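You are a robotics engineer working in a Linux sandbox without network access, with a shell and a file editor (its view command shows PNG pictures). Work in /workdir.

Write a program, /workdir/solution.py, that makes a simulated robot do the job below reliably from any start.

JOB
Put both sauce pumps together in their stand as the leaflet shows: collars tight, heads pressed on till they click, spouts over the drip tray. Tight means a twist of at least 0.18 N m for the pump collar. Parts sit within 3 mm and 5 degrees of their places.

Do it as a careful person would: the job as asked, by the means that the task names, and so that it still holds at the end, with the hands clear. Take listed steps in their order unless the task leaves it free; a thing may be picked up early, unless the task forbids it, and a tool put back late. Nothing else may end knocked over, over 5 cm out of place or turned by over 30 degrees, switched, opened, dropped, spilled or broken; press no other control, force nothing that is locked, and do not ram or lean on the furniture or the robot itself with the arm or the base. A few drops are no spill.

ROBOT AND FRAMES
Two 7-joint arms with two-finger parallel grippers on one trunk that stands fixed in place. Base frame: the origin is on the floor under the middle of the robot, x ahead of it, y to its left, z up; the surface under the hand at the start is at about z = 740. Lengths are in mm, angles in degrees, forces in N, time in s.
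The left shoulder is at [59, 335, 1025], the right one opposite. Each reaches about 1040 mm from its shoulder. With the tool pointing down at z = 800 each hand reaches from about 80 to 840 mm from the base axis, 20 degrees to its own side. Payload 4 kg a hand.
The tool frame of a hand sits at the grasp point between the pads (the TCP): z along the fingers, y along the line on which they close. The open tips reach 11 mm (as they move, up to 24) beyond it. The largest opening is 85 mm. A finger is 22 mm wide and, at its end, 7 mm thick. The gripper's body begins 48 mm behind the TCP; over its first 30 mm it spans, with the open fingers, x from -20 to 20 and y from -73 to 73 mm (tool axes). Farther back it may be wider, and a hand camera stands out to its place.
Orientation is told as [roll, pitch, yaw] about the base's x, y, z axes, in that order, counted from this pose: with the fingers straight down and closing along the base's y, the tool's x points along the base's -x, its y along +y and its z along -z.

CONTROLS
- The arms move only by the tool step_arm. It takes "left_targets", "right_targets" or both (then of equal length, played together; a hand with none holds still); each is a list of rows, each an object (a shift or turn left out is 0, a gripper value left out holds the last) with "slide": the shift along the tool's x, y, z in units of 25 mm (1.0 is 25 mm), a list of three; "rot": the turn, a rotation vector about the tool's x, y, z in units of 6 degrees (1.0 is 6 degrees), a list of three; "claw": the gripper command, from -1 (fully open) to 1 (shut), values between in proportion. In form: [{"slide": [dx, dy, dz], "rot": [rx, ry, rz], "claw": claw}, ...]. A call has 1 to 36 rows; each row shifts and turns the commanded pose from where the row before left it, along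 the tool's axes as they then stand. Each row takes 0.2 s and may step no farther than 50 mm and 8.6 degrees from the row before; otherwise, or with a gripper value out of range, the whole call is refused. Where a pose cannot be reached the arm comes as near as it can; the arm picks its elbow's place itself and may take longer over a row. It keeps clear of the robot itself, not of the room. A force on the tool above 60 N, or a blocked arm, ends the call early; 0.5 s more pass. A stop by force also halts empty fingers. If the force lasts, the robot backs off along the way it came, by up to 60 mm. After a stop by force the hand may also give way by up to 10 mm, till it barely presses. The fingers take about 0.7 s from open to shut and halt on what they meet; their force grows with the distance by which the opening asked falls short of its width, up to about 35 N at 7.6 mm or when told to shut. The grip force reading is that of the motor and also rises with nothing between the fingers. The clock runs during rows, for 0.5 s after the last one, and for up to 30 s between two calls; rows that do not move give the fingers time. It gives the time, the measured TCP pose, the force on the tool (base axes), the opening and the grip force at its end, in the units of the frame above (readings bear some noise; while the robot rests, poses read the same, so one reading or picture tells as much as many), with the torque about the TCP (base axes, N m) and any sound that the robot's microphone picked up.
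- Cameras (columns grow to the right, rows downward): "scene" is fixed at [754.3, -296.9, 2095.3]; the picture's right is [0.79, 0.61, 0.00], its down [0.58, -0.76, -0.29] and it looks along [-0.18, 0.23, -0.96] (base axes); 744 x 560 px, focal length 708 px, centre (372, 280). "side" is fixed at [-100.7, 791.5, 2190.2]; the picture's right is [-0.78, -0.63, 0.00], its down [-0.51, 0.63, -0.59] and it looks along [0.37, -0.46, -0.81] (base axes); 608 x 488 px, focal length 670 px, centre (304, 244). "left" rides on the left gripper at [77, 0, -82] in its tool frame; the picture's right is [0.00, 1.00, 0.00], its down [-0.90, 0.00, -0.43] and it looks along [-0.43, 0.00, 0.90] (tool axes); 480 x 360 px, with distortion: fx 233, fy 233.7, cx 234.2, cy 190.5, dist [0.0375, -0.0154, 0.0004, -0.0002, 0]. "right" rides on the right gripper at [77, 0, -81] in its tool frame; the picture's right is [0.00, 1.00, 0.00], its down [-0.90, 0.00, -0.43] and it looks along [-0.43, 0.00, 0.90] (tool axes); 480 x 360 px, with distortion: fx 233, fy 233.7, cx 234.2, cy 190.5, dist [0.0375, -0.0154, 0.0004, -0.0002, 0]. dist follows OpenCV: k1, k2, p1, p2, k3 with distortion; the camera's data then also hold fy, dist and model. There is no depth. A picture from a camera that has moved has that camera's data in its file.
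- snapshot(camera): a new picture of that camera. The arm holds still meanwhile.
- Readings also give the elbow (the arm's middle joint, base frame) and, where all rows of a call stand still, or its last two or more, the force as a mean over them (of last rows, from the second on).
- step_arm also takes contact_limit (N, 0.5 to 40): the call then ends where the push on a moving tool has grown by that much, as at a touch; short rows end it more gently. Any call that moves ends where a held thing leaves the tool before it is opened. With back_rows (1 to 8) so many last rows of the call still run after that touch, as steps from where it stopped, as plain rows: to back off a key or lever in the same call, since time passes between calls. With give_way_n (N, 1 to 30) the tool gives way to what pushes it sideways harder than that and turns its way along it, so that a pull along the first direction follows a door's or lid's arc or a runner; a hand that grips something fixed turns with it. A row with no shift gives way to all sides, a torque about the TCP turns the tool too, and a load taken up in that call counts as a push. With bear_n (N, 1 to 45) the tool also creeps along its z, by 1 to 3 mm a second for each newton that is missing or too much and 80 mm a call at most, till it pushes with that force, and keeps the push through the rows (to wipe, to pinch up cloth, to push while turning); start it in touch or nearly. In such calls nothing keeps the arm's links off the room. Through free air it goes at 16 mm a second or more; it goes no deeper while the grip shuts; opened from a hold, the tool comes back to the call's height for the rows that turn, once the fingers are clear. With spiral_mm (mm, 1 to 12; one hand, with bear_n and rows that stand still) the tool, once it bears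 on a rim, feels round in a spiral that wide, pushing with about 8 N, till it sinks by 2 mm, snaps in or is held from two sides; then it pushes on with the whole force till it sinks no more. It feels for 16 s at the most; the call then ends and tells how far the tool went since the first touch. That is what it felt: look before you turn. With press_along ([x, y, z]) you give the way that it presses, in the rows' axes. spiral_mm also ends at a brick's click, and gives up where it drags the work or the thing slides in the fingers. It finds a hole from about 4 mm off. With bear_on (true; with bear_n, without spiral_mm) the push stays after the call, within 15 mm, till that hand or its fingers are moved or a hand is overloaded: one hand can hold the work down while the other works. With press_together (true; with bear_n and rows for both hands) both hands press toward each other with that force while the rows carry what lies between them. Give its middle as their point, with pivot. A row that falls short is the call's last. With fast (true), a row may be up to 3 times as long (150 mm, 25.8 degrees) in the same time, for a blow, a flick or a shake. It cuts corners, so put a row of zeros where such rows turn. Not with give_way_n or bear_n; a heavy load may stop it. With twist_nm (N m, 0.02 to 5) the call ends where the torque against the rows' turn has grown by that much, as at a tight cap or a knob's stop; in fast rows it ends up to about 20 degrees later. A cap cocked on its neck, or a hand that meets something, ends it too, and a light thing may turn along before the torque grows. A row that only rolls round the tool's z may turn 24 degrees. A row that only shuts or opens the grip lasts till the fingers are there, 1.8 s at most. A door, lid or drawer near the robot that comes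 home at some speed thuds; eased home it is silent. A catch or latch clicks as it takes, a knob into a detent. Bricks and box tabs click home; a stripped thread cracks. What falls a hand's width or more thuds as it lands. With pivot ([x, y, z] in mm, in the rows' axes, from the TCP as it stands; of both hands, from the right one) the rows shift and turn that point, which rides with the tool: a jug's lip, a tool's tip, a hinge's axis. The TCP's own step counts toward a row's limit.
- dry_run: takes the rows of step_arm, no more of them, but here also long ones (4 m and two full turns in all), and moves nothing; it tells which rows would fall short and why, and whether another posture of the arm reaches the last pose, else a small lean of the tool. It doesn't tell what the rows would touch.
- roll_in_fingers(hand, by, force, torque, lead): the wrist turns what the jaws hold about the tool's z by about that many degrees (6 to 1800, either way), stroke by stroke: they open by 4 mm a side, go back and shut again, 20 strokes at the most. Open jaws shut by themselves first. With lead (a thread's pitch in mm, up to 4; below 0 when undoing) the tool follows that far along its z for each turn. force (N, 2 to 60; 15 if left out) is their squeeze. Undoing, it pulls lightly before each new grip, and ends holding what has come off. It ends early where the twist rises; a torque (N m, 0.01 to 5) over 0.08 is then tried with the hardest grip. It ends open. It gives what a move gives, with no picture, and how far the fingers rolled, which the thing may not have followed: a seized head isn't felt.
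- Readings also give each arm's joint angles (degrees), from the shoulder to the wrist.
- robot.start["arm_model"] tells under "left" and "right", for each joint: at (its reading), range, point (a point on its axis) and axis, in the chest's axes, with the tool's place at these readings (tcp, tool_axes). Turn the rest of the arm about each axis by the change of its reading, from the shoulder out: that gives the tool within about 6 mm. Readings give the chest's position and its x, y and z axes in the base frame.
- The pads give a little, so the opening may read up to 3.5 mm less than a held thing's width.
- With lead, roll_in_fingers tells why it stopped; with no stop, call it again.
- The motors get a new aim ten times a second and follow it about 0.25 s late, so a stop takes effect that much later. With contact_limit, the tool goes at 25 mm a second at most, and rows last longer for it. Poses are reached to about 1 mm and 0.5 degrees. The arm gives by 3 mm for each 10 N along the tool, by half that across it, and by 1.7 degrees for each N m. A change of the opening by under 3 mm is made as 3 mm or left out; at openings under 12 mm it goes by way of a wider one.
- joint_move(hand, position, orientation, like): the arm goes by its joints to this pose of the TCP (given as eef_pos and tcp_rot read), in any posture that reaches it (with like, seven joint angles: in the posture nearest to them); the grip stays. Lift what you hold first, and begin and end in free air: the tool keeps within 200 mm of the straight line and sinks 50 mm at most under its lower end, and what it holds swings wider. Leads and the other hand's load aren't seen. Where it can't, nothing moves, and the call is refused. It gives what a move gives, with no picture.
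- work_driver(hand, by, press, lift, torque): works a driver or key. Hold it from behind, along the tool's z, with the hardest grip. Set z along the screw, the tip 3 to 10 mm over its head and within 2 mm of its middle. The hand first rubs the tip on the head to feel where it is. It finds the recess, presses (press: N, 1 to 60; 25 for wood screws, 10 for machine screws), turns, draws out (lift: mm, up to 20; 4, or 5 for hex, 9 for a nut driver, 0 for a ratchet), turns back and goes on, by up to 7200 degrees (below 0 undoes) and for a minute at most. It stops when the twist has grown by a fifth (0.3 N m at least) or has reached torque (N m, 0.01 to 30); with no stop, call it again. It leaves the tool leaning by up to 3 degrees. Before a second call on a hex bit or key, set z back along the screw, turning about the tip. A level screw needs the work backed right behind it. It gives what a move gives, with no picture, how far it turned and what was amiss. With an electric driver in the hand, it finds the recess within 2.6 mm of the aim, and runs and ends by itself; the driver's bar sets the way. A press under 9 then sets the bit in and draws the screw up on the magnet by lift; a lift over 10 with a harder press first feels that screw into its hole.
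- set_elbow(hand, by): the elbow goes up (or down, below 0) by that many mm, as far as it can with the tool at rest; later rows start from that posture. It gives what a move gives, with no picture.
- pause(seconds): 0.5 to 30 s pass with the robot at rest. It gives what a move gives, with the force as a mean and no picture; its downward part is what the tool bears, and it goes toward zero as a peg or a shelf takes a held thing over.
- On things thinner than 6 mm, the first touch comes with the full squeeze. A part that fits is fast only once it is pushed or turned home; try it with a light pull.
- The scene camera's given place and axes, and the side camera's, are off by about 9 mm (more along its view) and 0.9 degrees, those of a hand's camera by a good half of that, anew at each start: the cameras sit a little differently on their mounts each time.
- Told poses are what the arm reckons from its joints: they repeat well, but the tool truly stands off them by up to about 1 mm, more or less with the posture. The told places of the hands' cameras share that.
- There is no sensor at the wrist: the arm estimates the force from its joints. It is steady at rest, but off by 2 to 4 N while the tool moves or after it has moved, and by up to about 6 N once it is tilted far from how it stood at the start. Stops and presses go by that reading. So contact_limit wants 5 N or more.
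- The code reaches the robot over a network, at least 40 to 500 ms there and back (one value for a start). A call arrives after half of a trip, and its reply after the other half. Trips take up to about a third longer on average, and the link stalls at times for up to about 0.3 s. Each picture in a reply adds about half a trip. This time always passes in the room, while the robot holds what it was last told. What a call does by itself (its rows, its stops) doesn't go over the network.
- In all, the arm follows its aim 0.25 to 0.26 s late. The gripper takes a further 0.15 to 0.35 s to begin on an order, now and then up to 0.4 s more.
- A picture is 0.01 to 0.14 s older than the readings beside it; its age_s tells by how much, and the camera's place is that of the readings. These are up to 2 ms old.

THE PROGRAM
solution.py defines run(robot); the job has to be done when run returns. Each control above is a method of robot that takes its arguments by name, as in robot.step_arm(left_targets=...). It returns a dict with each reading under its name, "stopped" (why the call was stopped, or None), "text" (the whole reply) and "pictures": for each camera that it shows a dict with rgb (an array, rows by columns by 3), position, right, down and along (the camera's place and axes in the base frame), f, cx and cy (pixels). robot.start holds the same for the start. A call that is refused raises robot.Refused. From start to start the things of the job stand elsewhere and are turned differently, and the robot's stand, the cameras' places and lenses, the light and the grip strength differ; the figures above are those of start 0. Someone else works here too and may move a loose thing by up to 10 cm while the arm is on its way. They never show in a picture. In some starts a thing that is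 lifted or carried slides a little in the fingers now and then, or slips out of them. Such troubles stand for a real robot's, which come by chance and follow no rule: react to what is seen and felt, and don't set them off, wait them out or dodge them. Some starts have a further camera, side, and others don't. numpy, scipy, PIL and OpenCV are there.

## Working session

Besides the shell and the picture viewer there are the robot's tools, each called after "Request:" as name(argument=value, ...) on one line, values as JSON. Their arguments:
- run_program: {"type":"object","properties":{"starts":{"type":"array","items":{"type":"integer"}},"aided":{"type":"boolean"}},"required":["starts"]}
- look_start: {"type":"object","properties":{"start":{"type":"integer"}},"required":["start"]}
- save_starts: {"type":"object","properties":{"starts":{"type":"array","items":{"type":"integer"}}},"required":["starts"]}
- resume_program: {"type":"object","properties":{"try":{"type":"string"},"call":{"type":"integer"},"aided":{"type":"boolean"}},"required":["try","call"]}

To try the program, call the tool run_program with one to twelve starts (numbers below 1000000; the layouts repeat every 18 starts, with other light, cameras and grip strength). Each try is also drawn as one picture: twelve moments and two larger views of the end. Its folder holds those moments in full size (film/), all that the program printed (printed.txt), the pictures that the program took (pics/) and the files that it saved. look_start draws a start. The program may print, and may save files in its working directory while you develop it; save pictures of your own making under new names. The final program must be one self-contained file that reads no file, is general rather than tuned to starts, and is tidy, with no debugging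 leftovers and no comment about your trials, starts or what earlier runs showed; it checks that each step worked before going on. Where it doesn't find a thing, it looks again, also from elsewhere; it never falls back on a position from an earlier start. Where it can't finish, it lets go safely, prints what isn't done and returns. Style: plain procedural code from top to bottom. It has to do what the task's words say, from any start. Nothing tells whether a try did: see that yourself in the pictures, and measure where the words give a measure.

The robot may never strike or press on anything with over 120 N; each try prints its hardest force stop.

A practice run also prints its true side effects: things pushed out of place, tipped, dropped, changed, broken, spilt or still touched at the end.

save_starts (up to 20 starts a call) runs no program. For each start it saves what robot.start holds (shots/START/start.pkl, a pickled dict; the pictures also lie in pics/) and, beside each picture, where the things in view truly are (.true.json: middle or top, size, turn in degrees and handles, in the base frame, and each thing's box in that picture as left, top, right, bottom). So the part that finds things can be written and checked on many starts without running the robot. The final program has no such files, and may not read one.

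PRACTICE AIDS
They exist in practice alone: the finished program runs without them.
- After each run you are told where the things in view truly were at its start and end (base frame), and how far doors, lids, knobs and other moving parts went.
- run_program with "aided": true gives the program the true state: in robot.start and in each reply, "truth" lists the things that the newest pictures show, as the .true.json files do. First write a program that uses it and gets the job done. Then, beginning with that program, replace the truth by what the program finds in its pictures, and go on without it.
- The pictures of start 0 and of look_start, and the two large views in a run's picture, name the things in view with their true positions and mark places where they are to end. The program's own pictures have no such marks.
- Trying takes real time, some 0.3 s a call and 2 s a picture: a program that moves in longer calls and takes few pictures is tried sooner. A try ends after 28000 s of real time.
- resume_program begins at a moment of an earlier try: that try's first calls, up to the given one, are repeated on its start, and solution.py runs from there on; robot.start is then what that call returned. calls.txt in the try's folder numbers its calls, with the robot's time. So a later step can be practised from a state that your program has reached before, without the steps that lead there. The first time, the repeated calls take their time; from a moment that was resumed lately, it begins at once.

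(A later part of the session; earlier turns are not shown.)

```bash
cd /workdir && cat src/f_plan.py
```

```text
# ---------------------------------------------------------------- room to move

held = {}       # while something is carried: the grip, the part and how it sits in the tool frame
misses = []     # the tool poses at which a grip has failed
hand_models = {}
OPENING = 13    # how much wider than a part the fingers open


def hand_model(width, spare=0):
    """The hand as it closes on something this wide, with its pads short of that by spare."""
    key = round(width), spare
    if key not in hand_models:
        hand_models[key] = shape(gripper(key[0] + spare, min(key[0] + OPENING, 85)), 1000)
    return hand_models[key]


def gap_to(model, T, points):
    """The least distance between a hand at this pose and any of the points, up to 25."""
    local = apply(inv(T), points)
    local = local[(local[:, 2] < 50) & (abs(local[:, 1]) < 100) & (abs(local[:, 0] - 22) < 103)]
    return min(clearance(model, local).min(), 25) if len(local) else 25


def gap_to_room(model, T):
    return min(gap_to(model, T, room['clutter']), apply(T, model['corners'])[:, 1].min() - room['wall'])


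def gap(model, T, points):
    """The least distance between a hand and the points, the room, the table and what lies flat on it."""
    corners = apply(T, model['corners'])
    flat = [clearance(SHAPE[t['kind']], apply(inv(t['T']), corners)).min() for t in things if t['kind'] in FLAT]
    return min([gap_to(model, T, points), gap_to_room(model, T), corners[:, 2].min() - TABLE] + flat)


def obstacles(near, *but):
    """Points of the things round a place, and of the rims of the flat ones close to it."""
    points = np.vstack([bulk(t) for t in things if all(t is not other for other in but)])
    rims = np.vstack([apply(t['T'], p) for t in things if t['kind'] in FLAT for p, _ in SHAPE[t['kind']]['creases'][:4]])
    return np.vstack([points[(points[:, 2] > TABLE + 11) & (norm(points[:, :2] - near[:2], axis=1) < 380)],
                      rims[norm(rims - near, axis=1) < 110]])


def travel_level():
    return max([TABLE + 115] + [bulk(t)[:, 2].max() for t in things if t is not held.get('part')]) + 18


def raised(T, points, level):
    """Each pose lifted till all of these points of the tool frame lie over the level."""
    T = T.copy()
    T[..., 2, 3] = np.maximum(T[..., 2, 3], level - (T[..., 2, :3] @ points.T).min(-1))
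    return T


def route(hand, start, goal, model, points, roll=None):
    """Up from the start, over all things and clear of the room, and down to the goal."""
    level = travel_level()
    first, last = raised(start, points, level), raised(goal, points, level)
    way = [first]
    for T in sweep(hand, first, last, roll)[:-1]:
        T = raised(T, points, level)
        for _ in range(12):
            if min(gap_to_room(model, T) - 12, apply(T, points)[:, 1].min() - room['wall'] - 12) > 0:
                break
            T = shift(*10 * unit((np.array([420, 0, 0]) - T[:3, 3]) * [1, 1, 0])) @ T
        way.append(T)
    return way + [last, goal]


def carried(hand):
    """The hand as it is now, and its outermost points together with those of its load."""
    if held.get('hand') != hand:
        model = hand_model(reading[hand + '_width'] - OPENING)
        return model, model['corners']
    model = hand_model(reading[hand + '_width'])
    return model, np.vstack([model['corners'], apply(held['sits'], SHAPE[held['part']['kind']]['bulk'])])


def travel(hand, goal, tries=4):
    """The elbow strays as the hand turns; the right arm, which has the wall beside it, goes in legs to set it back."""
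    way = route(hand, aim[hand], goal, *carried(hand), SIDE[hand] * reading[hand + '_joint angles'][6])
    turning = sum(norm(motion(inv(a) @ b)[3:] * [2.5, 2.5, 1]) for a, b in zip(way, way[1:]))
    for leg in np.array_split(way, 1 + int(turning / 110) * (hand == 'right')):
        stopped = move(hand, *leg)
        keep_elbow_up(hand)
        if stopped:
            break
    if stopped and 'left the tool' not in stopped:
        if not tries:
            raise GiveUp('the %s arm was stopped on its way' % hand)
        move(hand, shift(*unit(np.array([420, 0, 1200]) - aim[hand][:3, 3]) * 50) @ aim[hand])
        travel(hand, goal, tries - 1)


def camera_over(x, y, z, yaw, lean):
    """The tool pose that brings the camera to a point; with a lean of 25 it looks straight down."""
    return shift(x, y, z) @ turn(Z, yaw) @ turn(Y, lean) @ DOWN @ shift(-77, 0, 82)


def park(hand):
    T = camera_over(410, 340 * SIDE[hand], 1110, 180, 0)
    if norm(T - aim[hand]) > 10:
        travel(hand, T)


def take_turn(hand):
    """Clears the table for this hand."""
    park(OTHER[hand])


# ---------------------------------------------------------------- grips

STANDOFF = 55   # how far back along the fingers a grip begins
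MEETING_STANDOFF = 90   # the same where one hand takes a part from the other


def grips(kind, point, width, yaws, tilts, depths, extra=0, axis=np.eye(4)):
    """Ways to hold a part, each with the tool's pose in the part's frame.

    The pads touch at the point, where the part is this wide, one of the depths behind the fingertips.
    The hand is tilted off the z of axis by an angle between the two tilts, and turned about it by one of the yaws.
    """
    found = []
    for yaw, tilt, depth in itertools.product(yaws, range(-165, 181, 15), depths):
        T = shift(*point) @ axis @ turn(Z, yaw) @ turn(Y, tilt) @ DOWN @ shift(z=depth - fingertip(width))
        if tilts[0] <= abs(tilt) <= tilts[1] and gap_to(hand_model(width, 4), T, SHAPE[kind]['bulk']) > 1.2:
            found.append(dict(T=T, width=width, point=np.array(point, float),
                              price=min(angle(abs(T[:3, 2]), Z) / 20, 3) + depths[0] - depth + extra))
    return found


# The grips with which a part is set into its place, and further ones for taking it up when it has fallen over.
JAR_GRIPS = grips('strawberry jar', (0, 0, 67), 54, [90], (0, 60), [12]) + \
    grips('strawberry jar', (0, 0, 67), 74, [0], (0, 60), [12], 2)
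GRIPS = {
    'strawberry jar': JAR_GRIPS,
    'chocolate jar': JAR_GRIPS,
    'lid': grips('lid', (0, 0, 19), 32, range(0, 180, 15), (0, 30), [8, 5]),
    'barrel': grips('barrel', (0, 0, 89), 29.5, [0], (0, 75), [8, 5]),
    'ball': [g for x in (0, 5, -5, 8, -8) for g in grips('ball', (x, 0, 0), 14, [0], (0, 0), [4.5, 3], abs(x) / 3)],
    'plunger': grips('plunger', (0, 0, 83), 11, [0], (0, 90), [10, 6]),
    'collar': grips('collar', (0, 0, 17), 42, [0], (0, 60), [9, 6]),
    'head': grips('head', (0, 0, 24), 33.5, range(0, 360, 15), (0, 45), [11, 7]),
    'tray': grips('tray', (64, 0, 16.5), 41, [0, 180], (45, 60), [4]) +
    [g for x in (0, 45) for g in grips('tray', (x, 0, 12), 41, [0], (0, 15), [6])],
}
ANY, ACROSS, LENGTHWISE = (0, 180), (45, 135), turn(X, 90)
JAR_RESCUES = [g for side in (-1, 0, 1) for x, y, width, yaw in ((0, 25, 54, 90), (15, 0, 74, 0)) for z in (12, 66)
               for g in grips('strawberry jar', (side * x, side * y, z), width, [yaw], (45, 180), [12], 1)]
RESCUES = {
    'strawberry jar': JAR_RESCUES,
    'chocolate jar': JAR_RESCUES,
    'lid': [g for y in (0, 24, -24) for g in grips('lid', (0, y, 7), 58, [90], (135, 180), [6], abs(y) / 8)] +
    grips('lid', (0, 0, 7), 78, [0], (135, 180), [6], 3) + grips('lid', (0, 0, 2), 47, [90], (180, 180), [2.5], 4),
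    'barrel': [g for z in (12, 28, 44, 60, 72) for g in grips('barrel', (0, 0, z), 22, [0], (45, 180), [7, 3], abs(z - 44) / 16 + 1)],
    'ball': [],
    'plunger': [g for z in (20, 36, 48, 80, 88) for g in grips('plunger', (0, 0, z), 11.5, [0], ACROSS, [5, 2.5], 2)] +
    grips('plunger', (0, 0, 7), 12.8, [0], (60, 180), [5], 4),
    'collar': grips('collar', (0, 0, 9), 42, [0], (120, 180), [9]) + grips('collar', (0, 0, 13), 42, [0], (75, 105), [6], 2) +
    grips('collar', (0, 0, 13.3), 26.6, [0], (0, 0), [-3], 3, LENGTHWISE),
    'head': grips('head', (0, 0, 7), 23.4, range(0, 360, 30), (75, 180), [6]) +
    [g for y in (-35, -60) for g in grips('head', (0, y, 16), 7.6, range(0, 360, 20), (90, 90), [5], 2, LENGTHWISE)] +
    grips('head', (0, 0, 13.1), 26.3, [0], ANY, [2], 3, LENGTHWISE),
    'tray': [g for x in (20, 50) for g in grips('tray', (x, 0, 6), 41, [0], (135, 180), [6], x / 25)] +
    [g for x in (-45, 0, 45) for g in grips('tray', (x, 0, 8.5), 17, [0], ANY, [-6], 2, LENGTHWISE) if abs(g['T'][1, 2]) > 0.8],
}


def symmetries(kind):
    """The turns that leave a part as it is."""
    step, tilts = (8, (0, -15, 15, -30, 30)) if kind == 'ball' else (KINDS[kind][1] or 15, (0,))
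    return np.array([turn(Z, a) @ turn(Y, tilt) for a in range(0, 360, step) for tilt in tilts])


def holds(part, pose, choices, seated=False, without=None):
    """For each of the numbered grips, the ways to hold the part at this pose, on the table or in its place.

    Each way has the tool's pose, the poses in which the hand comes and goes over all things, empty and loaded,
    and the poses close to things that it passes. They are sorted by their strain.
    """
    found, level, kind = {}, travel_level(), part['kind']
    turns, centre = symmetries(kind), middle(body(kind, pose))
    points = obstacles(centre, part, without)
    for number, grip in choices.items():
        hand, model, T = grip['hand'], hand_model(grip['width']), pose @ turns @ grip['T']
        barred = T[:, 2, 2] > 0.1 if seated else (T[:, 2, 2] > -0.4) | (SIDE[hand] * T[:, 1, 3] < -130)
        if barred.all():
            continue
        load = np.vstack([model['corners'], apply(inv(grip['T']), SHAPE[kind]['corners'])])
        back, waiting = T @ shift(z=-STANDOFF), T.copy()
        close = [T, shift(z=45) @ T]
        if seated:
            waiting[:, :3, 3] -= 45 * pose[:3, 1] if kind == 'tray' else 40 * unit(T[:, :3, 0] * [1, 1, 0])
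            close = [T] + [shift(z=z) @ P for P in (back, waiting) for z in (15, 60, 105) if kind == 'tray']
        clear = [raised(back, model['corners'], level), raised(waiting, load, level), raised(T, load, level)]
        cost = strain(hand, np.array([T, back] + clear)).max(0) + 2 * (1 + T[:, 2, 2]) + grip['price'] / 2
        cost += 2 * sum((norm(T[:, :3, 3] - miss[:3, 3], axis=1) < 20) & (abs(T[:, :3, 1] @ miss[:3, 1]) > 0.9) for miss in misses)
        cost += ((abs(wrist_roll(hand, T) - wrist_roll(hand, clear[0])) - 25).clip(0) / 15) ** 2
        cost[barred] = np.inf
        ways = [dict(strain=cost[i], kind=kind, grip=grip, model=model, points=points, pose=pose @ turns[i], symmetry=turns[i],
                     tool=T[i], empty=clear[0][i], loaded=clear[1][i], close=[P[i] for P in close], clear=[P[i] for P in clear])
                for i in np.argsort(cost) if cost[i] < np.inf]
        if ways:
            found[number] = ways
    return found


def crowding(way):
    """The price of how near the hand comes to things on this way."""
    least = 25
    for T in way['close']:
        least = min(least, gap(way['model'], T, way['points']))
        if least < room['least gap']:
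            return np.inf
    least = min([least] + [gap_to_room(way['model'], T) - 4 for T in way['clear']])
    return np.inf if least < room['least gap'] else 12 * np.exp(-least / 3)


def cheapest(ways):
    best = dict(price=np.inf)
    for way in ways:
        if way['strain'] >= best['price'] - 0.3:
            break
        if 'price' not in way:
            way['price'] = way['strain'] + crowding(way)
        best = min(best, way, key=lambda w: w['price'])
    return best


def joined(part, starts, ends, count):
    """The cheapest plans that take a part from one pose to another with one grip."""
    plans = []
    for least, choice in sorted((starts[c][0]['strain'] + ends[c][0]['strain'], c) for c in starts if c in ends):
        if len(plans) >= count and least >= plans[count - 1]['price']:
            break
        start = cheapest(starts[choice])
        end = cheapest(ends[choice]) if start['price'] < np.inf else start
        if end['price'] < np.inf:
            plans.append(dict(price=start['price'] + end['price'], part=part, start=start, end=end))
            plans.sort(key=lambda plan: plan['price'])
    return plans


def feasible(plan):
    """Asks the robot whether the arm can go the whole way of a plan."""
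    a, b = plan['start'], plan['end']
    hand = a['grip']['hand']
    take_turn(hand)
    there = sweep(hand, aim[hand], a['empty'], SIDE[hand] * reading[hand + '_joint angles'][6])
    across = sweep(hand, a['loaded'], b['loaded'])
    return in_reach(hand, there[::1 + len(there) // 12] + [a['empty'], a['tool'], a['loaded']] +
                    across[::1 + len(across) // 12] + [b['loaded'], b['tool'], b['empty']])


def free_places(part, rest=(0, 0), apart=25):
    """Poses in which the part would lie in this way, level and apart from all else, in no particular order."""
    kind = part['kind']
    standing = np.vstack([bulk(t) for t in things if t is not part])
    standing = cKDTree(np.vstack([standing[standing[:, 2] > TABLE + 12], bulk(things[0]), room['clutter']])[:, :2])
    lying = resting(kind, rest) @ shift(z=2 * (kind == 'ball'))
    for x, y, yaw in np.random.default_rng(0).permutation(lattice(range(340, 661, 40), range(-340, 341, 40), range(0, 360, 20))):
        pose = shift(x, y, TABLE) @ turn(Z, yaw) @ lying
        points = apply(pose, SHAPE[kind]['inside'])
        if points[:, 0].min() > room['near'] + 15 and standing.query(points[:, :2])[0].min() > apart:
            under = ground(np.vstack([points + offset for offset in lattice((-7, 7), (-7, 7), [0])]))
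            if np.ptp(under) == 0:
                yield shift(z=under[0] - TABLE) @ pose


def numbered(choices):
    return dict(enumerate(dict(grip, hand=hand) for grip in choices for hand in HANDS))


def takings(part, without=None):
    """The ways to take a part up as it lies."""
    return holds(part, part['T'], numbered(GRIPS[part['kind']] + RESCUES[part['kind']]), without=without)


def usable(options):
    """The grips that have a free way."""
    return {number: ways[0]['grip'] for number, ways in options.items() if cheapest(ways)['price'] < np.inf}


def detours(part, starts, ends):
    """Plans that stand a part where it can be taken anew for the goal."""
    takes, gives = {n: grip for n, grip in usable(starts).items() if grip['T'][2, 2] < -0.4}, usable(ends)
    plans = []
    for pose in itertools.islice(free_places(part), 400 * bool(takes and gives)):
        first = joined(part, starts, holds(part, pose, takes), 1)
        second = joined(part, holds(part, pose, gives), ends, 1) if first else []
        plans += [dict(first[0], price=first[0]['price'] + plan['price'], detour=True) for plan in second[:1]]
        if len(plans) > 20:
            break
    return plans


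def clearings(part, starts, ends=None):
    """Plans that only move a part to where it has more room."""
    takes, plans = usable(starts), []
    for rest in KINDS[part['kind']][2] * bool(takes):
        for pose in itertools.islice(free_places(part, rest, 40), 60):
            plans += [dict(plan, detour=True, clearing=True) for plan in joined(part, starts, holds(part, pose, takes), 1)[:1]]
        if plans:
            break
    return plans


def unblockings(part, starts, ends):
    """Plans that move a neighbour without which the part could be taken."""
    for other in loose(neighbours(part, 150)):
        plans = clearings(other, takings(other)) if usable(takings(part, other)) else []
        if plans:
            return plans
    return []


def meeting(start):
    """The best pose in the air at which the other hand can take a part that is held in this way, and its grip."""
    giver, kind = start['grip']['hand'], start['kind']
    poses = np.array([pose_with_roll(giver, np.array([540, 60, 1050]), unit(np.array([x, -SIDE[giver], z])), roll)
                      for x, z, roll in lattice((-0.3, 0, 0.3, 0.7), (-0.7, -0.3, 0, 0.2), range(-135, 136, 15))])
    own, choices = strain(giver, poses), []
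    for grip, symmetry in itertools.product(GRIPS[kind], symmetries(kind)[::1 if KINDS[kind][1] else 2]):
        across = inv(start['grip']['T']) @ symmetry @ grip['T']
        if across[2, 2] < 0.4 and grip['price'] < 2.5:
            taking = np.array([poses @ across, poses @ across @ shift(z=-MEETING_STANDOFF)])
            cost = own + strain(OTHER[giver], taking).max(0) + grip['price'] + 2 * (1 + across[2, 2])
            choices.append((np.where(SIDE[giver] * taking[0, :, 1, 2] > 0.2, cost, np.inf), grip, symmetry, across))
    for cost, grip, symmetry, across in sorted(choices, key=lambda choice: choice[0].min()):
        model = hand_model(grip['width'])
        if cost.min() < np.inf and gap_to(start['model'], inv(across), model['bulk']) > 5:
            for i in np.argsort(cost)[:12]:
                both = (start['model'], poses[i]), (model, poses[i] @ across @ shift(z=-MEETING_STANDOFF))
                if all(gap_to_room(m, T) > 15 and apply(T, m['corners'])[:, 2].min() > TABLE + 190 for m, T in both):
                    return dict(price=cost[i], symmetry=symmetry, grip=dict(grip, hand=OTHER[giver]),
                                tool=poses[i], loaded=poses[i], empty=poses[i])
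    return dict(price=np.inf)


def handovers(part, starts, ends):
    """Plans that turn a part over by passing it to the other hand."""
    plans = []
    for start in sorted((cheapest(ways) for ways in starts.values()), key=lambda way: way['price'])[:25]:
        end = meeting(start) if start['price'] < np.inf and len(plans) < 5 else dict(price=np.inf)
        if end['price'] < np.inf:
            plans.append(dict(price=start['price'] + end['price'], part=part, start=start, end=end, handover=True))
    return plans


def dragging(part):
    """The best way to drag a part into the open under the shut fingertips: the hand and its poses at the start and the end."""
    points, model = bulk(part), hand_model(0)
    top = min(points[points[:, 2] > points[:, 2].max() - 1.5], key=lambda point: norm(point - middle(part)))
    near = obstacles(top, part)
    standing = cKDTree(np.vstack([near, room['clutter']])[:, :2])

    def freedom(offset):
        moved = points[:, :2] + offset[:2]
        spaces = np.min([standing.query(moved)[0], moved[:, 0] - room['near'], moved[:, 1] - room['wall']], 0)
        return 0.02 * norm(middle(part) + offset - [450, 0, TABLE]) + np.exp(-spaces / 15).mean() * 40

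    pull = min((turn(Z, a)[:3, 0] for a in range(0, 360, 15)), key=lambda d: sum(freedom(far * d) for far in (10, 20, 35)))
    ways = []
    for hand, (x, y, roll) in itertools.product(HANDS, lattice(*[(-0.5, -0.3, -0.15, 0, 0.15, 0.3, 0.5)] * 2, range(-120, 121, 20))):
        along = unit(np.array([x, y, -1]))
        T = pose_with_roll(hand, top - 5 * pull - fingertip(0) * along, along, roll)
        close = np.array([T, shift(*34 * pull) @ T])
        clear = raised(close, model['corners'], travel_level())
        cost = strain(hand, np.vstack([close, clear])).max() + 6 * np.hypot(x, y) - 2 * abs(T[:3, 0] @ pull)
        ways.append(dict(strain=cost, hand=hand, model=model, points=near, close=close, clear=clear))
    return cheapest(sorted(ways, key=lambda way: way['strain']))


def make_plan(parts, goal, least_gap):
    """The best way to bring one of the parts to the goal; else to where it can be taken anew; else to make room for it."""
    room['least gap'] = least_gap
    options = [(part, takings(part), holds(part, goal, numbered(GRIPS[part['kind']]), True)) for part in parts]
    for planner in (lambda *option: joined(*option, 8), detours, handovers, clearings, unblockings):
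        for plan in sorted([plan for option in options for plan in planner(*option)], key=lambda plan: plan['price'])[:30]:
            if feasible(plan):
                return plan
    return None
```

```bash
cd /workdir && sed -n 1,360p src/g_job.py
```

```text
# ---------------------------------------------------------------- looking

STEPS = ('jar', 'lid', 'barrel', 'ball', 'plunger', 'collar', 'head')      # for each pump; the tray comes last
NEEDED = ['left mat', 'right mat', 'strawberry jar', 'chocolate jar', 'tray'] + \
         [kind for kind in ('lid', 'head', 'collar', 'barrel', 'plunger', 'ball') for _ in range(2)]
pumps = [dict(sauce='strawberry'), dict(sauce='chocolate')]     # each gains the parts that are in their places
dropped = []    # the parts that have fallen from the fingers
put_off = []    # missing parts that are not needed yet and may lie hidden under others
alarms = []     # where a part has seemed gone; one that is found at such a place again was only hard to see


def look(hand):
    if held.get('hand') == hand:
        held['part']['T'] = tool(hand) @ held['sits']
    view = make_view(robot.snapshot(camera=hand)['pictures'][hand], hand, tool(hand), reading[hand + '_width'])
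    if hand not in wood:
        balance_white(view)
    return view


def look_from(hand, T):
    travel(hand, raised(T, carried(hand)[1], travel_level()))
    return look(hand)


def forget(thing):
    things[:] = [t for t in things if t is not thing]


def find_stand(hand):
    for x, z in ((540, 1100), (440, 1100), (620, 1080)):
        view = look_from(hand, camera_over(x, 10 * SIDE[hand], z, 180, 20))
        tries = guesses('stand', (0, 0), paint_volume([view], 'pale', 10), 8)
        support, T = max([spot(body('stand', on_table(t['T'])), view) for t in tries] + [(0, None)], key=lambda s: s[0])
        if support > 0.5:
            ray = T[:3, 3] - camera(view)[:3, 3]
            return dict(body('stand', on_table(shift(*ray * (TABLE - T[2, 3]) / ray[2]) @ T)), placed=True)
    raise GiveUp('the stand was not found')


def calibrate_cameras():
    """Finds the stand and, on it, how the hand cameras sit on their mounts."""
    take_turn('left')
    stand = find_stand('left')
    things.append(stand)
    views = []
    for hand in HANDS:
        take_turn(hand)
        s = SIDE[hand]
        views.append(look_from(hand, camera_over(540, 10 * s, 1100, 180, 20)))
        for roll, z in ((-110 * s, 930), (0, 900), (110 * s, 930)):
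            views.append(look_from(hand, pose_with_roll(hand, np.r_[stand['T'][:2, 3], z], -Z, roll) @ shift(-20)))
    for view in views:
        view['support'], T = spot(stand, view)
        view['own'] = inv(camera(view)) @ stand['T'] @ inv(T) @ camera(view)
    views = [v for v in views if v['support'] > 0.45]
    if any(sum(v['hand'] == hand for v in views) < 2 for hand in HANDS):
        raise GiveUp('the stand was not seen well enough to set the cameras')
    calibrate(views, stand)
    stand['T'] = on_table(stand['T'])
    aim.update({hand: bias[hand] @ aim[hand] for hand in HANDS})
    return stand


def survey(hand, again):
    """Pictures of this hand's side of the table; each time again from somewhat other places."""
    take_turn(hand)
    set_fingers(hand, 85)
    s = SIDE[hand]
    dx, dy = [(0, 0), (-45, -50), (35, -30)][again % 3]
    return [look_from(hand, camera_over(x + dx, (y + dy) * s, z, yaw, lean)) for x, y, z, yaw, lean in (
        (520, 30, 1080, 180, 20), (600, 170, 1040, 180, 25), (600, 320, 1040, 180, 25), (580, 300, 1040, -90 * s, 22),
        (420, 300, 1040, -90 * s, 22), (340, 250, 1040, 180, 10), (430, 160, 1040, 180, 18))]


def map_room(views):
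    """Notes the wall at the table's right edge and what else stands on the table."""
    near, right, left = table_edges(views)
    top = np.zeros_like(paint_volume(views[:1], 'any', 1)[0], np.uint8)
    top[near + 3:, right + 3:left - 2] = 1
    clutter = clutter_map(views)
    room['near'], room['wall'] = CORNER[0] + CELL * near, CORNER[1] + CELL * right - 6
    room['open'] = cv2.dilate(top, disc(15)) * (1 - clutter * top)
    room['open'][int((FARTHEST - CORNER[0]) / CELL):] = 0
    inward = CELL * cv2.distanceTransform(clutter * top, cv2.DIST_L2, 3)[::2, ::2]
    room['clutter'] = np.array([CORNER + [2 * CELL * i, 2 * CELL * j, z] for i, j in np.argwhere((inward > 0) & (inward < 90))
                                for z in 30 + 4 * inward[i, j] - np.array([0, 15, 30])]).reshape(-1, 3)


def least_score(kind):
    """How well the views have to bear out a part that is there; a plunger's edges are faint."""
    return 0.33 if kind == 'plunger' else 0.42


def refit(thing, views, reach=5, but=None):
    """Fits a thing near where it is thought to be. False if the views show that place without it, None if they hide it."""
    views = showing(views, thing)
    near = neighbours(thing, 260, but)
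    seen = sum(len(visible_edges(v, thing, near)[0]) for v in views)
    if seen < 12 or seen < 0.3 * sum(len(visible_edges(v, thing)[0]) for v in views) and not thing.get('placed'):
        return None
    shifts = lattice(np.linspace(-reach, reach, 11), np.linspace(-reach, reach, 11), [0])
    scores = edge_scores(thing, views, shifts, near) - 0.05 * norm(shifts, axis=1) / reach
    found = body(thing['kind'], shift(*shifts[scores.argmax()]) @ thing['T'])
    if thing.get('placed'):
        support = fit(found, views, BLURS, FLUSH, near, thing['T'])
    else:
        support = fit_loose(found, views, (2, 2, 1.5, 2, 2, 2), near)
    thing['score'] = support + 0.3 * colour_match(found, views)
    if thing['score'] < (0.33 if thing.get('placed') else least_score(thing['kind'])):
        return False
    thing['T'] = found['T']
    return True


def wrong_way_up(part, views):
    """Whether the views show the other end than was thought of a dropped part whose ends are alike in outline; corrects that."""
    name = part['kind'].split()[-1]
    least = {'jar': 0.2, 'collar': 0.33, 'tray': 0.13}.get(name)
    if part['kind'] not in dropped or not least or abs(part['T'][2, 2]) < 0.8:
        return False
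    turned_over = part['T'] @ shift(z=SHAPE[part['kind']]['bulk'][:, 2].max()) @ turn(X, 180)
    top = body('top of ' + name, max(part['T'], turned_over, key=lambda T: T[2, 2]))
    if (fit(top, views, [0.7], FLUSH) > least) == (part['T'][2, 2] > 0) or top['edges'] < 15:
        return False
    part['T'] = turned_over
    return True


def follow_stand(hand, view):
    """Tells whether the stand has been moved, and if so notes the new place of it and of all that is in it."""
    stand, seen, here = things[0], dict(things[0]), aim[hand]
    if refit(seen, [view], 2, but=stand) is None or seen['score'] > 0.73:
        return False
    free = OTHER[hand] if held else hand
    take_turn(free)
    views = [look_from(free, camera_over(np.clip(stand['T'][0, 3] + dx, 400, 600), stand['T'][1, 3], 1080, 180, 20)) for dx in (-30, 40)]
    take_turn(hand)
    travel(hand, here)
    shifts = lattice(range(-111, 112, 3), range(-111, 112, 3), [0])
    tries = [body('stand', stand['T'] @ turn(Z, yaw)) for yaw in range(-20, 21, 2)]
    scores = np.array([edge_scores(t, views, shifts, most=150) for t in tries])
    i, j = np.unravel_index(scores.argmax(), scores.shape)
    found = body('stand', shift(*shifts[j]) @ tries[i]['T'])
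    if fit(found, views, (2,) + BLURS, FLUSH) < 0.4 or norm(motion(inv(stand['T']) @ found['T'])) < 4:
        return False
    change = found['T'] @ inv(stand['T'])
    for thing in things:
        if thing.get('placed'):
            thing['T'] = change @ thing['T']
    return True


def missing():
    kinds = list(NEEDED)
    for thing in things[1:]:
        kinds.remove(thing['kind'])
    return kinds


def find(kind, views, volumes):
    """The best find of a kind by its colour; volumes keeps what has been worked out from these views."""
    paint = KINDS[kind][0]
    if paint not in volumes:
        volumes[paint] = (paint_volume(views, paint) - paint_volume(backdrop, paint)).clip(0) * room['open']
    return search(kind, volumes[paint], views, 0.9 if dropped else 0.6)


def first_survey():
    """Maps the table and finds the parts, from further places too while some are missing."""
    views = []
    for again, least in enumerate((0.57, 0.5, 0.45)):
        if missing():
            views += survey('right', again) + survey('left', again)
            map_room(views)
            volumes = {}
            for kind in missing():
                found = find(kind, views, volumes)
                if found['score'] > least:
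                    things.append(found)
            map_room(views)
    if missing():
        raise GiveUp('not found: ' + ', '.join(missing()))
    parts = np.vstack([apply(t['T'], SHAPE[t['kind']]['corners']) for t in things if t['kind'] not in FLAT])
    for view in views[:14]:
        view = leave_out(view, parts)
        backdrop.append(dict(view, lines=view['lines'] * cv2.resize(view['paints']['any'], view['rgb'].shape[1::-1])[..., None]))


def examine(kind, place, views, tries, least):
    """Looks at a place from close by and from three sides, and adds the part of this kind that is there."""
    hand = 'left' if place[1] > 0 else 'right'
    take_turn(hand)
    set_fingers(hand, 85)
    over = np.r_[np.clip(place[:2], (330, -380), (660, 380)), travel_level() + 25]
    poses = [pose_with_roll(hand, over, -Z, roll) @ shift(-20) for roll in (-100, 0, 100)]
    views += [look_from(hand, T) for T in poses if gap_to_room(hand_model(72), T) > 15]
    found = comb(kind, place, views, tries)
    if found['score'] > least and evidence(found) > 15 and middle(found)[0] < FARTHEST:
        wrong_way_up(found, showing(views, found))
        things.append(found)


def look_for(kind, hand, rounds):
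    """Looks over the table, this hand's side first, and closely at doubtful places, till no part of this kind is missing."""
    for again, least in enumerate((0.5, 0.46, 0.42)[:rounds]):
        views = []
        for side in (hand, OTHER[hand]):
            if kind in missing():
                views += survey(side, again)
                for thing in loose(things):
                    if refit(thing, views) is False:
                        forget(thing)
                found = find(kind, views, {})
                if found['score'] > 0.62 and (kind == 'ball' or not dropped):
                    things.append(found)
                elif found['score'] > 0.3:
                    examine(kind, middle(found), views, [found], least)
        for place in suspects(views, 3 * (rounds > 1)):
            if kind in missing():
                examine(kind, place, views, [], least)


# ---------------------------------------------------------------- handling

def let_go(hand, width, back=STANDOFF):
    if held.get('hand') == hand:
        held.clear()
    set_fingers(hand, min(width + OPENING, 85))
    move(hand, aim[hand] @ shift(z=-back))


def holding():
    return reading[held['hand'] + '_width'] > 3.5


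def grasp(part, grip):
    """Goes onto a part along the fingers and shuts them; tells whether it is in the hand."""
    hand, target = grip['hand'], part['T'] @ grip['T']
    move(hand, target @ shift(z=-30), target, contact_limit=7)
    if norm(tool(hand)[:3, 3] - target[:3, 3]) < 3 and abs(set_fingers(hand, 0) - grip['width']) < 3.5:
        held.update(grip, part=part, sits=inv(tool(hand)) @ part['T'])
        held['sits'][1, 3] -= apply(held['sits'], grip['point'])[1]
        return True
    misses.append(target)
    let_go(hand, grip['width'])
    return False


def pick(part, way):
    """Takes a part after two last looks; whatever has moved meanwhile is forgotten. Tells whether it is in the hand."""
    grip = way['grip']
    hand, part['T'] = grip['hand'], way['pose']
    take_turn(hand)
    set_fingers(hand, min(grip['width'] + OPENING, 85))
    travel(hand, way['empty'])
    views = []
    for nearer in (False, True):
        if nearer:
            move(hand, part['T'] @ grip['T'] @ shift(z=-STANDOFF + 15))
        views.append(look(hand))
        gone = [t for t in [part] + loose(neighbours(part, 130)) if refit(t if t is part else dict(t), views[-1:], but=t) is False
                and all(norm(middle(t) - place) > 4 for place in alarms)]
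        for thing in gone:
            alarms.append(middle(thing))
            forget(thing)
        if gone:
            return False
    refit(part, views, reach=1)
    if wrong_way_up(part, views):
        return False
    if not grasp(part, grip):
        forget(part)
        return False
    move(hand, shift(z=30) @ aim[hand], step=15)
    return True


def fit_in_hand(view):
    """Measures how the part sits in the fingers; the farther it seems to have slid, the clearer that has to show."""
    part, T = held['part'], view['tool']
    touch = T @ shift(*apply(held['sits'], held['point']))
    shifts = lattice(np.arange(-8, 8.1), [0], np.arange(-8, 13))
    slid = []
    for tilt in (0, -4, 4, -8, 8, -14, 14, -22, 22, -32, 32) if part['kind'] != 'ball' else (0,):
        swung = body(part['kind'], touch @ turn(Y, tilt) @ inv(touch) @ T @ held['sits'])
        doubts = 0.01 * norm(shifts, axis=1) + 0.003 * abs(tilt)
        scores = edge_scores(swung, [view], shifts @ T[:3, :3].T, most=120) - doubts
        i = scores.argmax()
        slid.append((scores[i], shift(*T[:3, :3] @ shifts[i]) @ swung['T'], 0.02 + 0.6 * doubts[i] + 0.15 * (part['kind'] == 'tray')))
    tries = [(T @ held['sits'], (0.6, 0.3, 0.3, 0.5, 1, 2), 0)]
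    tries += [(pose, (1, 0.3, 1, 0.5, 2, 2), doubt) for _, pose, doubt in sorted(slid, key=lambda s: -s[0])[:4]]
    usual = len(visible_edges(view, part)[0])
    best = dict(score=0.25)
    for pose, slack, doubt in tries:
        found = body(part['kind'], pose)
        support = fit(found, [view], (2, 2, 1.5, 1.5, 1, 1, 1), slack, about=touch)
        found['score'] = 0.25 + (support - 0.25) * min(found['edges'] / max(usual, 1), 1) - doubt
        best = max(best, found, key=lambda t: t['score'])
    part['score'] = best['score']
    if 'T' in best:
        part['T'], held['sits'] = best['T'], inv(T) @ best['T']


def way_from_here(pose, seated=False):
    """The cheapest way to bring the part to a pose with the grip that the hand now has on it."""
    grip = dict(held, T=inv(held['sits']))
    return cheapest(holds(held['part'], pose, {0: grip}, seated).get(0, []))


def put_down(way=None):
    """Lays the part in the hand down and lets go: the given way, else on a free place, else where it came from."""
    hand, part = held['hand'], held['part']
    if holding() and not way:
        ways = [way_from_here(pose) for pose in itertools.islice(free_places(part), 60)]
        way = min(ways + [dict(part['taken'], price=1000)], key=lambda way: way['price'])
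    if holding():
        travel(hand, way['loaded'])
    if holding():
        fit_in_hand(look(hand))
        T = way['pose'] @ inv(held['sits'])
        move(hand, shift(z=40) @ T)
        for _ in range(3):
            if holding() and tool(hand)[2, 3] > T[2, 3] + 6:
                move(hand, shift(z=-6) @ T, step=20, contact_limit=6)
    if holding():
        part['T'] = way['pose']
    else:
        dropped.append(part['kind'])
        forget(part)
    let_go(hand, held['width'])


def drag_out(part):
    """Drags a part that no grip reaches away from what it lies against, if there is a way."""
    way = dragging(part)
    if way['price'] < np.inf:
        hand, (start, end) = way['hand'], way['close']
        take_turn(hand)
        set_fingers(hand, 0)
        travel(hand, shift(z=20) @ start)
        if move(hand, shift(z=-4) @ start, step=10, contact_limit=6):
            press(hand, bear_n=8)
            move(hand, end @ inv(start) @ aim[hand], step=3, bear_n=8, press_along=(-start[2, :3]).tolist())
        move(hand, shift(z=30) @ aim[hand], step=10)


def hand_over(way):
    """Passes the part to the other hand, if that gets hold of it."""
    giver, width, part, grip = held['hand'], held['width'], held['part'], way['grip']
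    travel(giver, way['tool'])
    if holding():
        fit_in_hand(look(giver))
        part['T'] = part['T'] @ way['symmetry']
        set_fingers(grip['hand'], min(grip['width'] + OPENING, 85))
        travel(grip['hand'], part['T'] @ grip['T'] @ shift(z=-MEETING_STANDOFF))
    if holding() and grasp(part, grip):
        let_go(giver, width, MEETING_STANDOFF)
    take_turn(held['hand'])
```

```bash
cd /workdir && sed -n 360,700p src/g_job.py
```

```text
    take_turn(held['hand'])


# ---------------------------------------------------------------- fitting parts together

# For each kind: what it goes into, the mouth of that, how far under the mouth its foot ends up,
# how far over that place it is let go, and by how much it may stop short of that and still be in.
SEATS = {
    'strawberry jar': ('stand', (-POCKET_X, POCKET_Y, 45), 36.7, 0, 12),
    'chocolate jar': ('stand', (POCKET_X, POCKET_Y, 45), 36.7, 0, 12),
    'lid': ('jar', (0, 0, 78), 6, 0, 2.7),
    'barrel': ('lid', (0, 0, 24), 85, 9, 12),
    'ball': ('barrel', (0, 0, 93), 83, 90, 3),
    'plunger': ('barrel', (0, 0, 93), 62, 0, 15),
    'collar': ('lid', (0, 0, 24), 11.4, 6, 8),
    'head': ('plunger', (0, 0, 102), 11, 4.5, 3.2),
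    'tray': ('stand', (0, TRAY_Y, 12.2), 3.9, 0, 2.2),
}


def seat(kind, pump):
    """The pose of a part in its place."""
    into, mouth, depth = SEATS[kind][:3]
    facing = pump['jar' if kind == 'lid' else 'stand']['T'][:3, 0]
    return frame(unit(facing * [1, 1, 0]), Z, apply(pump[into]['T'], np.array(mouth, float)) - depth * Z)


def touch_up(thing, view):
    """Corrects the place of a seated part by a new view, if that shows it clearly and close to where it was."""
    found = dict(thing)
    if refit(found, [view], 2, but=thing) and found['score'] > 0.45:
        change = motion(inv(thing['T']) @ found['T'])
        thing['T'] = thing['T'] @ nudge(change * (0.7 if norm(change[:3]) < 2.5 else 0.3))


def press(hand, **options):
    call('step_arm', **{hand + '_targets': [{}] * 8}, press_along=(-tool(hand)[2, :3]).tolist(), **options)
    aim[hand] = tool(hand)


def clicked(since):
    return any('snap' in text or 'click' in text for text in replies[since:])


def insert(way, pump):
    """Sets the part in the hand into its place; tells whether it got there."""
    hand, kind = held['hand'], held['part']['kind']
    into, _, depth, early, leeway = SEATS[kind]
    over, since = 67 if kind == 'collar' else max(depth + 7, early + 5), len(replies)

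    def tool_at(height):
        place = seat(kind, pump)
        if kind == 'collar' and height > 22:
            place[:2, 3] = pump['plunger']['T'][:2, 3]
        return shift(z=height) @ place @ way['symmetry'] @ inv(held['sits'])

    def arrived():
        return holding() and tool(hand)[2, 3] - tool_at(early)[2, 3] < leeway

    travel(hand, way['loaded'])
    if not holding():
        return False
    view = look(hand)
    fit_in_hand(view)
    if follow_stand(hand, view) or angle(tool_at(0)[:3, 2], way['tool'][:3, 2]) > 8:
        way = way_from_here(shift(z=early) @ seat(kind, pump), True)
        return way['price'] < np.inf and insert(way, pump)
    for name in [into] + ['plunger'] * (kind == 'collar'):
        touch_up(pump[name], view)
    entry = raised(tool_at(over), carried(hand)[1], travel_level())
    if kind == 'tray':
        entry = shift(*-45 * seat(kind, pump)[:3, 1]) @ tool_at(over + 6)
    move(hand, entry)
    for attempt in range(4):
        if holding():
            move(hand, tool_at(over))
        if not holding():
            return False
        fit_in_hand(look(hand))
        heights = [over - 2] + [24, 20] * (kind == 'collar') + [early if kind in ('ball', 'barrel') else early - min(leeway, 7)]
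        move(hand, *map(tool_at, heights), step=10, contact_limit=6)
        if attempt and holding() and not arrived():
            press(hand, bear_n=10, spiral_mm=3 + attempt)
        for force in (18, 24, 30):
            if kind == 'head' and arrived() and not clicked(since):
                press(hand, bear_n=force)
        if arrived() and (kind != 'head' or clicked(since)):
            return True
    if holding():
        move(hand, tool_at(over), entry)
    return False


def come_over(kind, pump, height, opening, across=Z):
    """Brings the better hand to just over a point at a height over a part's foot, fingers straight down and closing across a direction.

    Returns the hand, its pose at the point and its view.
    """
    point = seat(kind, pump)[:3, 3] + height * Z
    choices = [(strain(hand, T) + norm(T - aim[hand]) / 100 + 2 * norm(T[:3, :3] - aim[hand][:3, :3]), hand, T) for hand in HANDS
               for T in (pose_with_roll(hand, point, -Z, roll) for roll in range(-60, 61, 15)) if abs(T[:3, 1] @ across) < 0.5]
    _, hand, T = min(choices, key=lambda c: c[0])
    take_turn(hand)
    set_fingers(hand, opening)
    travel(hand, shift(z=35) @ T)
    view = look(hand)
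    return come_over(kind, pump, height, opening, across) if follow_stand(hand, view) else (hand, T, view)


def holds_twist(hand):
    """Turns on in small steps with the hardest grip; tells whether the twist grew to 0.3 N m."""
    twists = [reading[hand + '_torque'][2]]
    while len(twists) < 10 and twists[-1] < min(twists) + 0.3:
        call('step_arm', **{hand + '_targets': [{'rot': [0, 0, 0.25]}] * 2 + [{}]})
        twists.append(reading[hand + '_torque'][2])
    return twists[-1] >= min(twists) + 0.3


def tighten(pump):
    """Screws the collar down; returns the hand that did so and whether the collar came tight."""
    hand, T, _ = come_over('collar', pump, 14 + fingertip(42), 42 + OPENING)
    tight = False
    for lower in (0, 4, 4, 4):
        if not tight:
            set_fingers(hand, 42 + OPENING)
            move(hand, shift(z=-lower) @ T, contact_limit=7)
            call('roll_in_fingers', hand=hand, by=900, force=15, torque=0.3, lead=3)
            tight = 'rose' in reading['text'] and set_fingers(hand, 0) > 38 and holds_twist(hand)
            aim[hand] = tool(hand)
    let_go(hand, 42)
    return hand, tight


def unscrew(pump):
    """Backs off a collar that has jammed short of its place."""
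    hand, T, _ = come_over('collar', pump, 18 + fingertip(42), 42 + OPENING)
    move(hand, T, contact_limit=7)
    call('roll_in_fingers', hand=hand, by=-720, force=40, lead=-3)
    aim[hand] = tool(hand)
    let_go(hand, 42)


def level(pump):
    """Presses a head square with the flat of the shut fingertips; returns the hand that did so."""
    hand, T, _ = come_over('head', pump, 26.3 + fingertip(0), 0)
    move(hand, shift(z=10) @ T, T, step=10, contact_limit=6)
    press(hand, bear_n=14)
    let_go(hand, 40, 30)
    return hand


def ball_inside(hand, ball, pump):
    """Looks down the barrel for the ball's colour; where that is too dark to tell, whether the ball lies elsewhere."""
    T = pose_with_roll(hand, aim[hand][:3, 3], -Z, wrist_roll(hand, aim[hand]))
    view = look_from(hand, shift(*pump['barrel']['T'][:2, 3] - (T @ mount[hand])[:2, 3]) @ T)
    ball.update(T=seat('ball', pump), placed=True)
    if paint_share([view], 'blue', surroundings(ball)[0], np.zeros((1, 3))).mean() > 0.08:
        return True
    forget(ball)
    look_for('ball', hand, rounds=1)
    if 'ball' not in missing():
        return False
    things.append(ball)
    return True


def in_place(hand, part, pump):
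    """Looks whether a part sits in its place, from other sides too if it seems not to; if not, it is loose where it was seen."""
    kind, views, new = part['kind'], [], []
    home = seat(kind, pump)
    centre = home @ shift(*SHAPE[kind]['middle'])
    # A barrel or plunger that is down is held straight; the border of the tray's grille would pass for a tilted edge.
    slack = (3, 3, 3) + {'barrel': (0.05, 0.05, 4), 'plunger': (0.05, 0.05, 4), 'tray': (0.05, 4, 4)}.get(kind, (4, 4, 4))
    for roll in (None, -70, 70):
        part.update(T=home, placed=True, score=0)
        views.append(look_from(hand, pose_with_roll(hand, home[:3, 3], -Z, roll) @ shift(-20)) if roll else look(hand))
        new.append(unexplained(views[-1], but=part))
        refit(part, new, 3)
        if kind != 'collar' and wrong_way_up(part, views):
            part.update(placed=False, score=1)
            return False
        tries = [body(kind, shift(z=z) @ home) for z in (0, 5)]
        for thing in tries:
            thing['score'] = fit(thing, new, BLURS, slack, neighbours(part, 200), about=centre) + 0.3 * colour_match(thing, new)
        free = max(tries, key=lambda t: t['score'])
        if free['score'] < part['score'] + 0.1:
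            free = part
        off = motion(inv(home) @ free['T'])
        if part['score'] > least_score(kind) and norm(off[:3]) < 3 and norm(off[3:6 if KINDS[kind][1] else 5]) < 4:
            return True
    part.update(T=free['T'], score=free['score'], placed=False)
    return False


def finish(hand, part, pump):
    """Fastens a part that has been set in, where it needs that, and checks it; tells whether it is done."""
    kind, fast = part['kind'], False
    if kind == 'ball':
        return ball_inside(hand, part, pump)
    if kind == 'collar':
        hand, fast = tighten(pump)
    if kind == 'head':
        hand, fast = level(pump), True
    if in_place(hand, part, pump):
        if kind == 'collar' and not fast:
            raise GiveUp('a collar did not come tight')
    elif kind == 'collar' and part['score'] > 0.55 and 3 < (part['T'] - seat(kind, pump))[2, 3] < 10:
        unscrew(pump)
    elif fast:
        part.update(T=seat(kind, pump), placed=True)
    elif part['score'] < least_score(kind):
        forget(part)
    return part['placed']


def install(kind, pump):
    """Brings a part of this kind to its place in a pump, trying again till it is there."""
    hand, stuck = 'left', 0
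    for _ in range(20):
        lost = next((lost for lost in missing() if lost == kind or lost not in put_off), None)
        if lost:
            look_for(lost, hand, 3 if lost == kind else 2)
            if lost == kind and lost in missing():
                raise GiveUp('a %s is nowhere to be seen' % lost)
            put_off.extend(missing().count(lost) * [lost])
            continue
        parts = [t for t in loose(things) if t['kind'] == kind]
        plan = make_plan(parts, shift(z=SEATS[kind][3]) @ seat(kind, pump), -2 if stuck > 2 else 0.5)
        if plan is None:
            stuck += 1
            part = min(parts, key=lambda part: part['score'])
            if stuck > 5:
                raise GiveUp('there is no way to bring the %s to its place' % kind)
            if stuck > 1:
                drag_out(part)
            forget(part)
            continue
        hand, part = plan['start']['grip']['hand'], plan['part']
        part['taken'] = plan['start']
        if not pick(part, plan['start']):
            continue
        if plan.get('handover'):
            hand_over(plan['end'])
            put_down()
        elif plan.get('detour'):
            put_down(plan['end'])
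        elif holding() and insert(plan['end'], pump):
            part['T'] = tool(hand) @ held['sits']
            let_go(hand, held['width'])
            if finish(hand, part, pump):
                pump[kind.split()[-1]] = part
                return
        else:
            put_down()
    raise GiveUp('the %s would not go into its place' % kind)


def aim_spout(pump):
    """Measures where a spout points, and turns the head till that is over the tray."""
    head = pump['head']
    for _ in range(3):
        hand, T, view = come_over('head', pump, 19 + fingertip(33.5), 33.5 + OPENING, head['T'][:3, 1])
        home, views, near = seat('head', pump), [view], neighbours(head, 200)
        tries = [body('head', home @ turn(Z, yaw)) for yaw in range(-60, 61, 2)]
        scores = [edge_scores(t, views, lattice((-1, 0, 1), (-1, 0, 1), [0]), near, 200).max() for t in tries]
        found = tries[np.argmax(scores - 0.001 * abs(np.arange(-60, 61, 2)))]
        fit(found, views, BLURS, FLUSH, near)
        head['T'], yaw = found['T'], motion(inv(home) @ found['T'])[5]
        if abs(yaw) < 3:
            return
        if abs(T[:3, 1] @ head['T'][:3, 1]) < 0.7:
            if not move(hand, T, contact_limit=7) and set_fingers(hand, 0) > 30:
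                move(hand, T @ turn(Z, yaw), twist_nm=0.5)
            let_go(hand, 33.5, 35)
    raise GiveUp('a spout does not point over the tray')


def prepare():
    for hand in HANDS:
        keep_elbow_up(hand)
    stand = calibrate_cameras()
    first_survey()
    for pump in pumps:
        pump['stand'] = stand


def assemble():
    for pump in pumps:
        install(pump['sauce'] + ' jar', pump)
    farther_first = sorted(pumps, key=lambda pump: -pump['jar']['T'][0, 3])
    for kind in STEPS[1:]:
        for pump in farther_first:
            install(kind, pump)
    install('tray', pumps[0])
    for pump in pumps:
        aim_spout(pump)


def withdraw():
    """Lays down what is still in a hand and brings both hands clear."""
    if held:
        put_down()
    for hand in sorted(HANDS, key=lambda hand: abs(aim[hand][1, 3])):
        park(hand)


def run(the_robot):
    global robot
    robot = the_robot
    reading.update(robot.start)
    aim.update({hand: tool(hand) for hand in HANDS})
    try:
        prepare()
        assemble()
        print('Both pumps are put together.')
    except (GiveUp, robot.Refused) as reason:
        left = ['%s of the %s pump' % (kind, pump['sauce']) for kind in STEPS for pump in pumps if kind not in pump]
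        print('Stopped: %s. Not in place: %s.' % (reason, ', '.join(left + ['drip tray'] * ('tray' not in pumps[0])) or 'a spout'))
    try:
        withdraw()
    except (GiveUp, robot.Refused) as reason:
        print('The hands are not clear: %s.' % reason)
```

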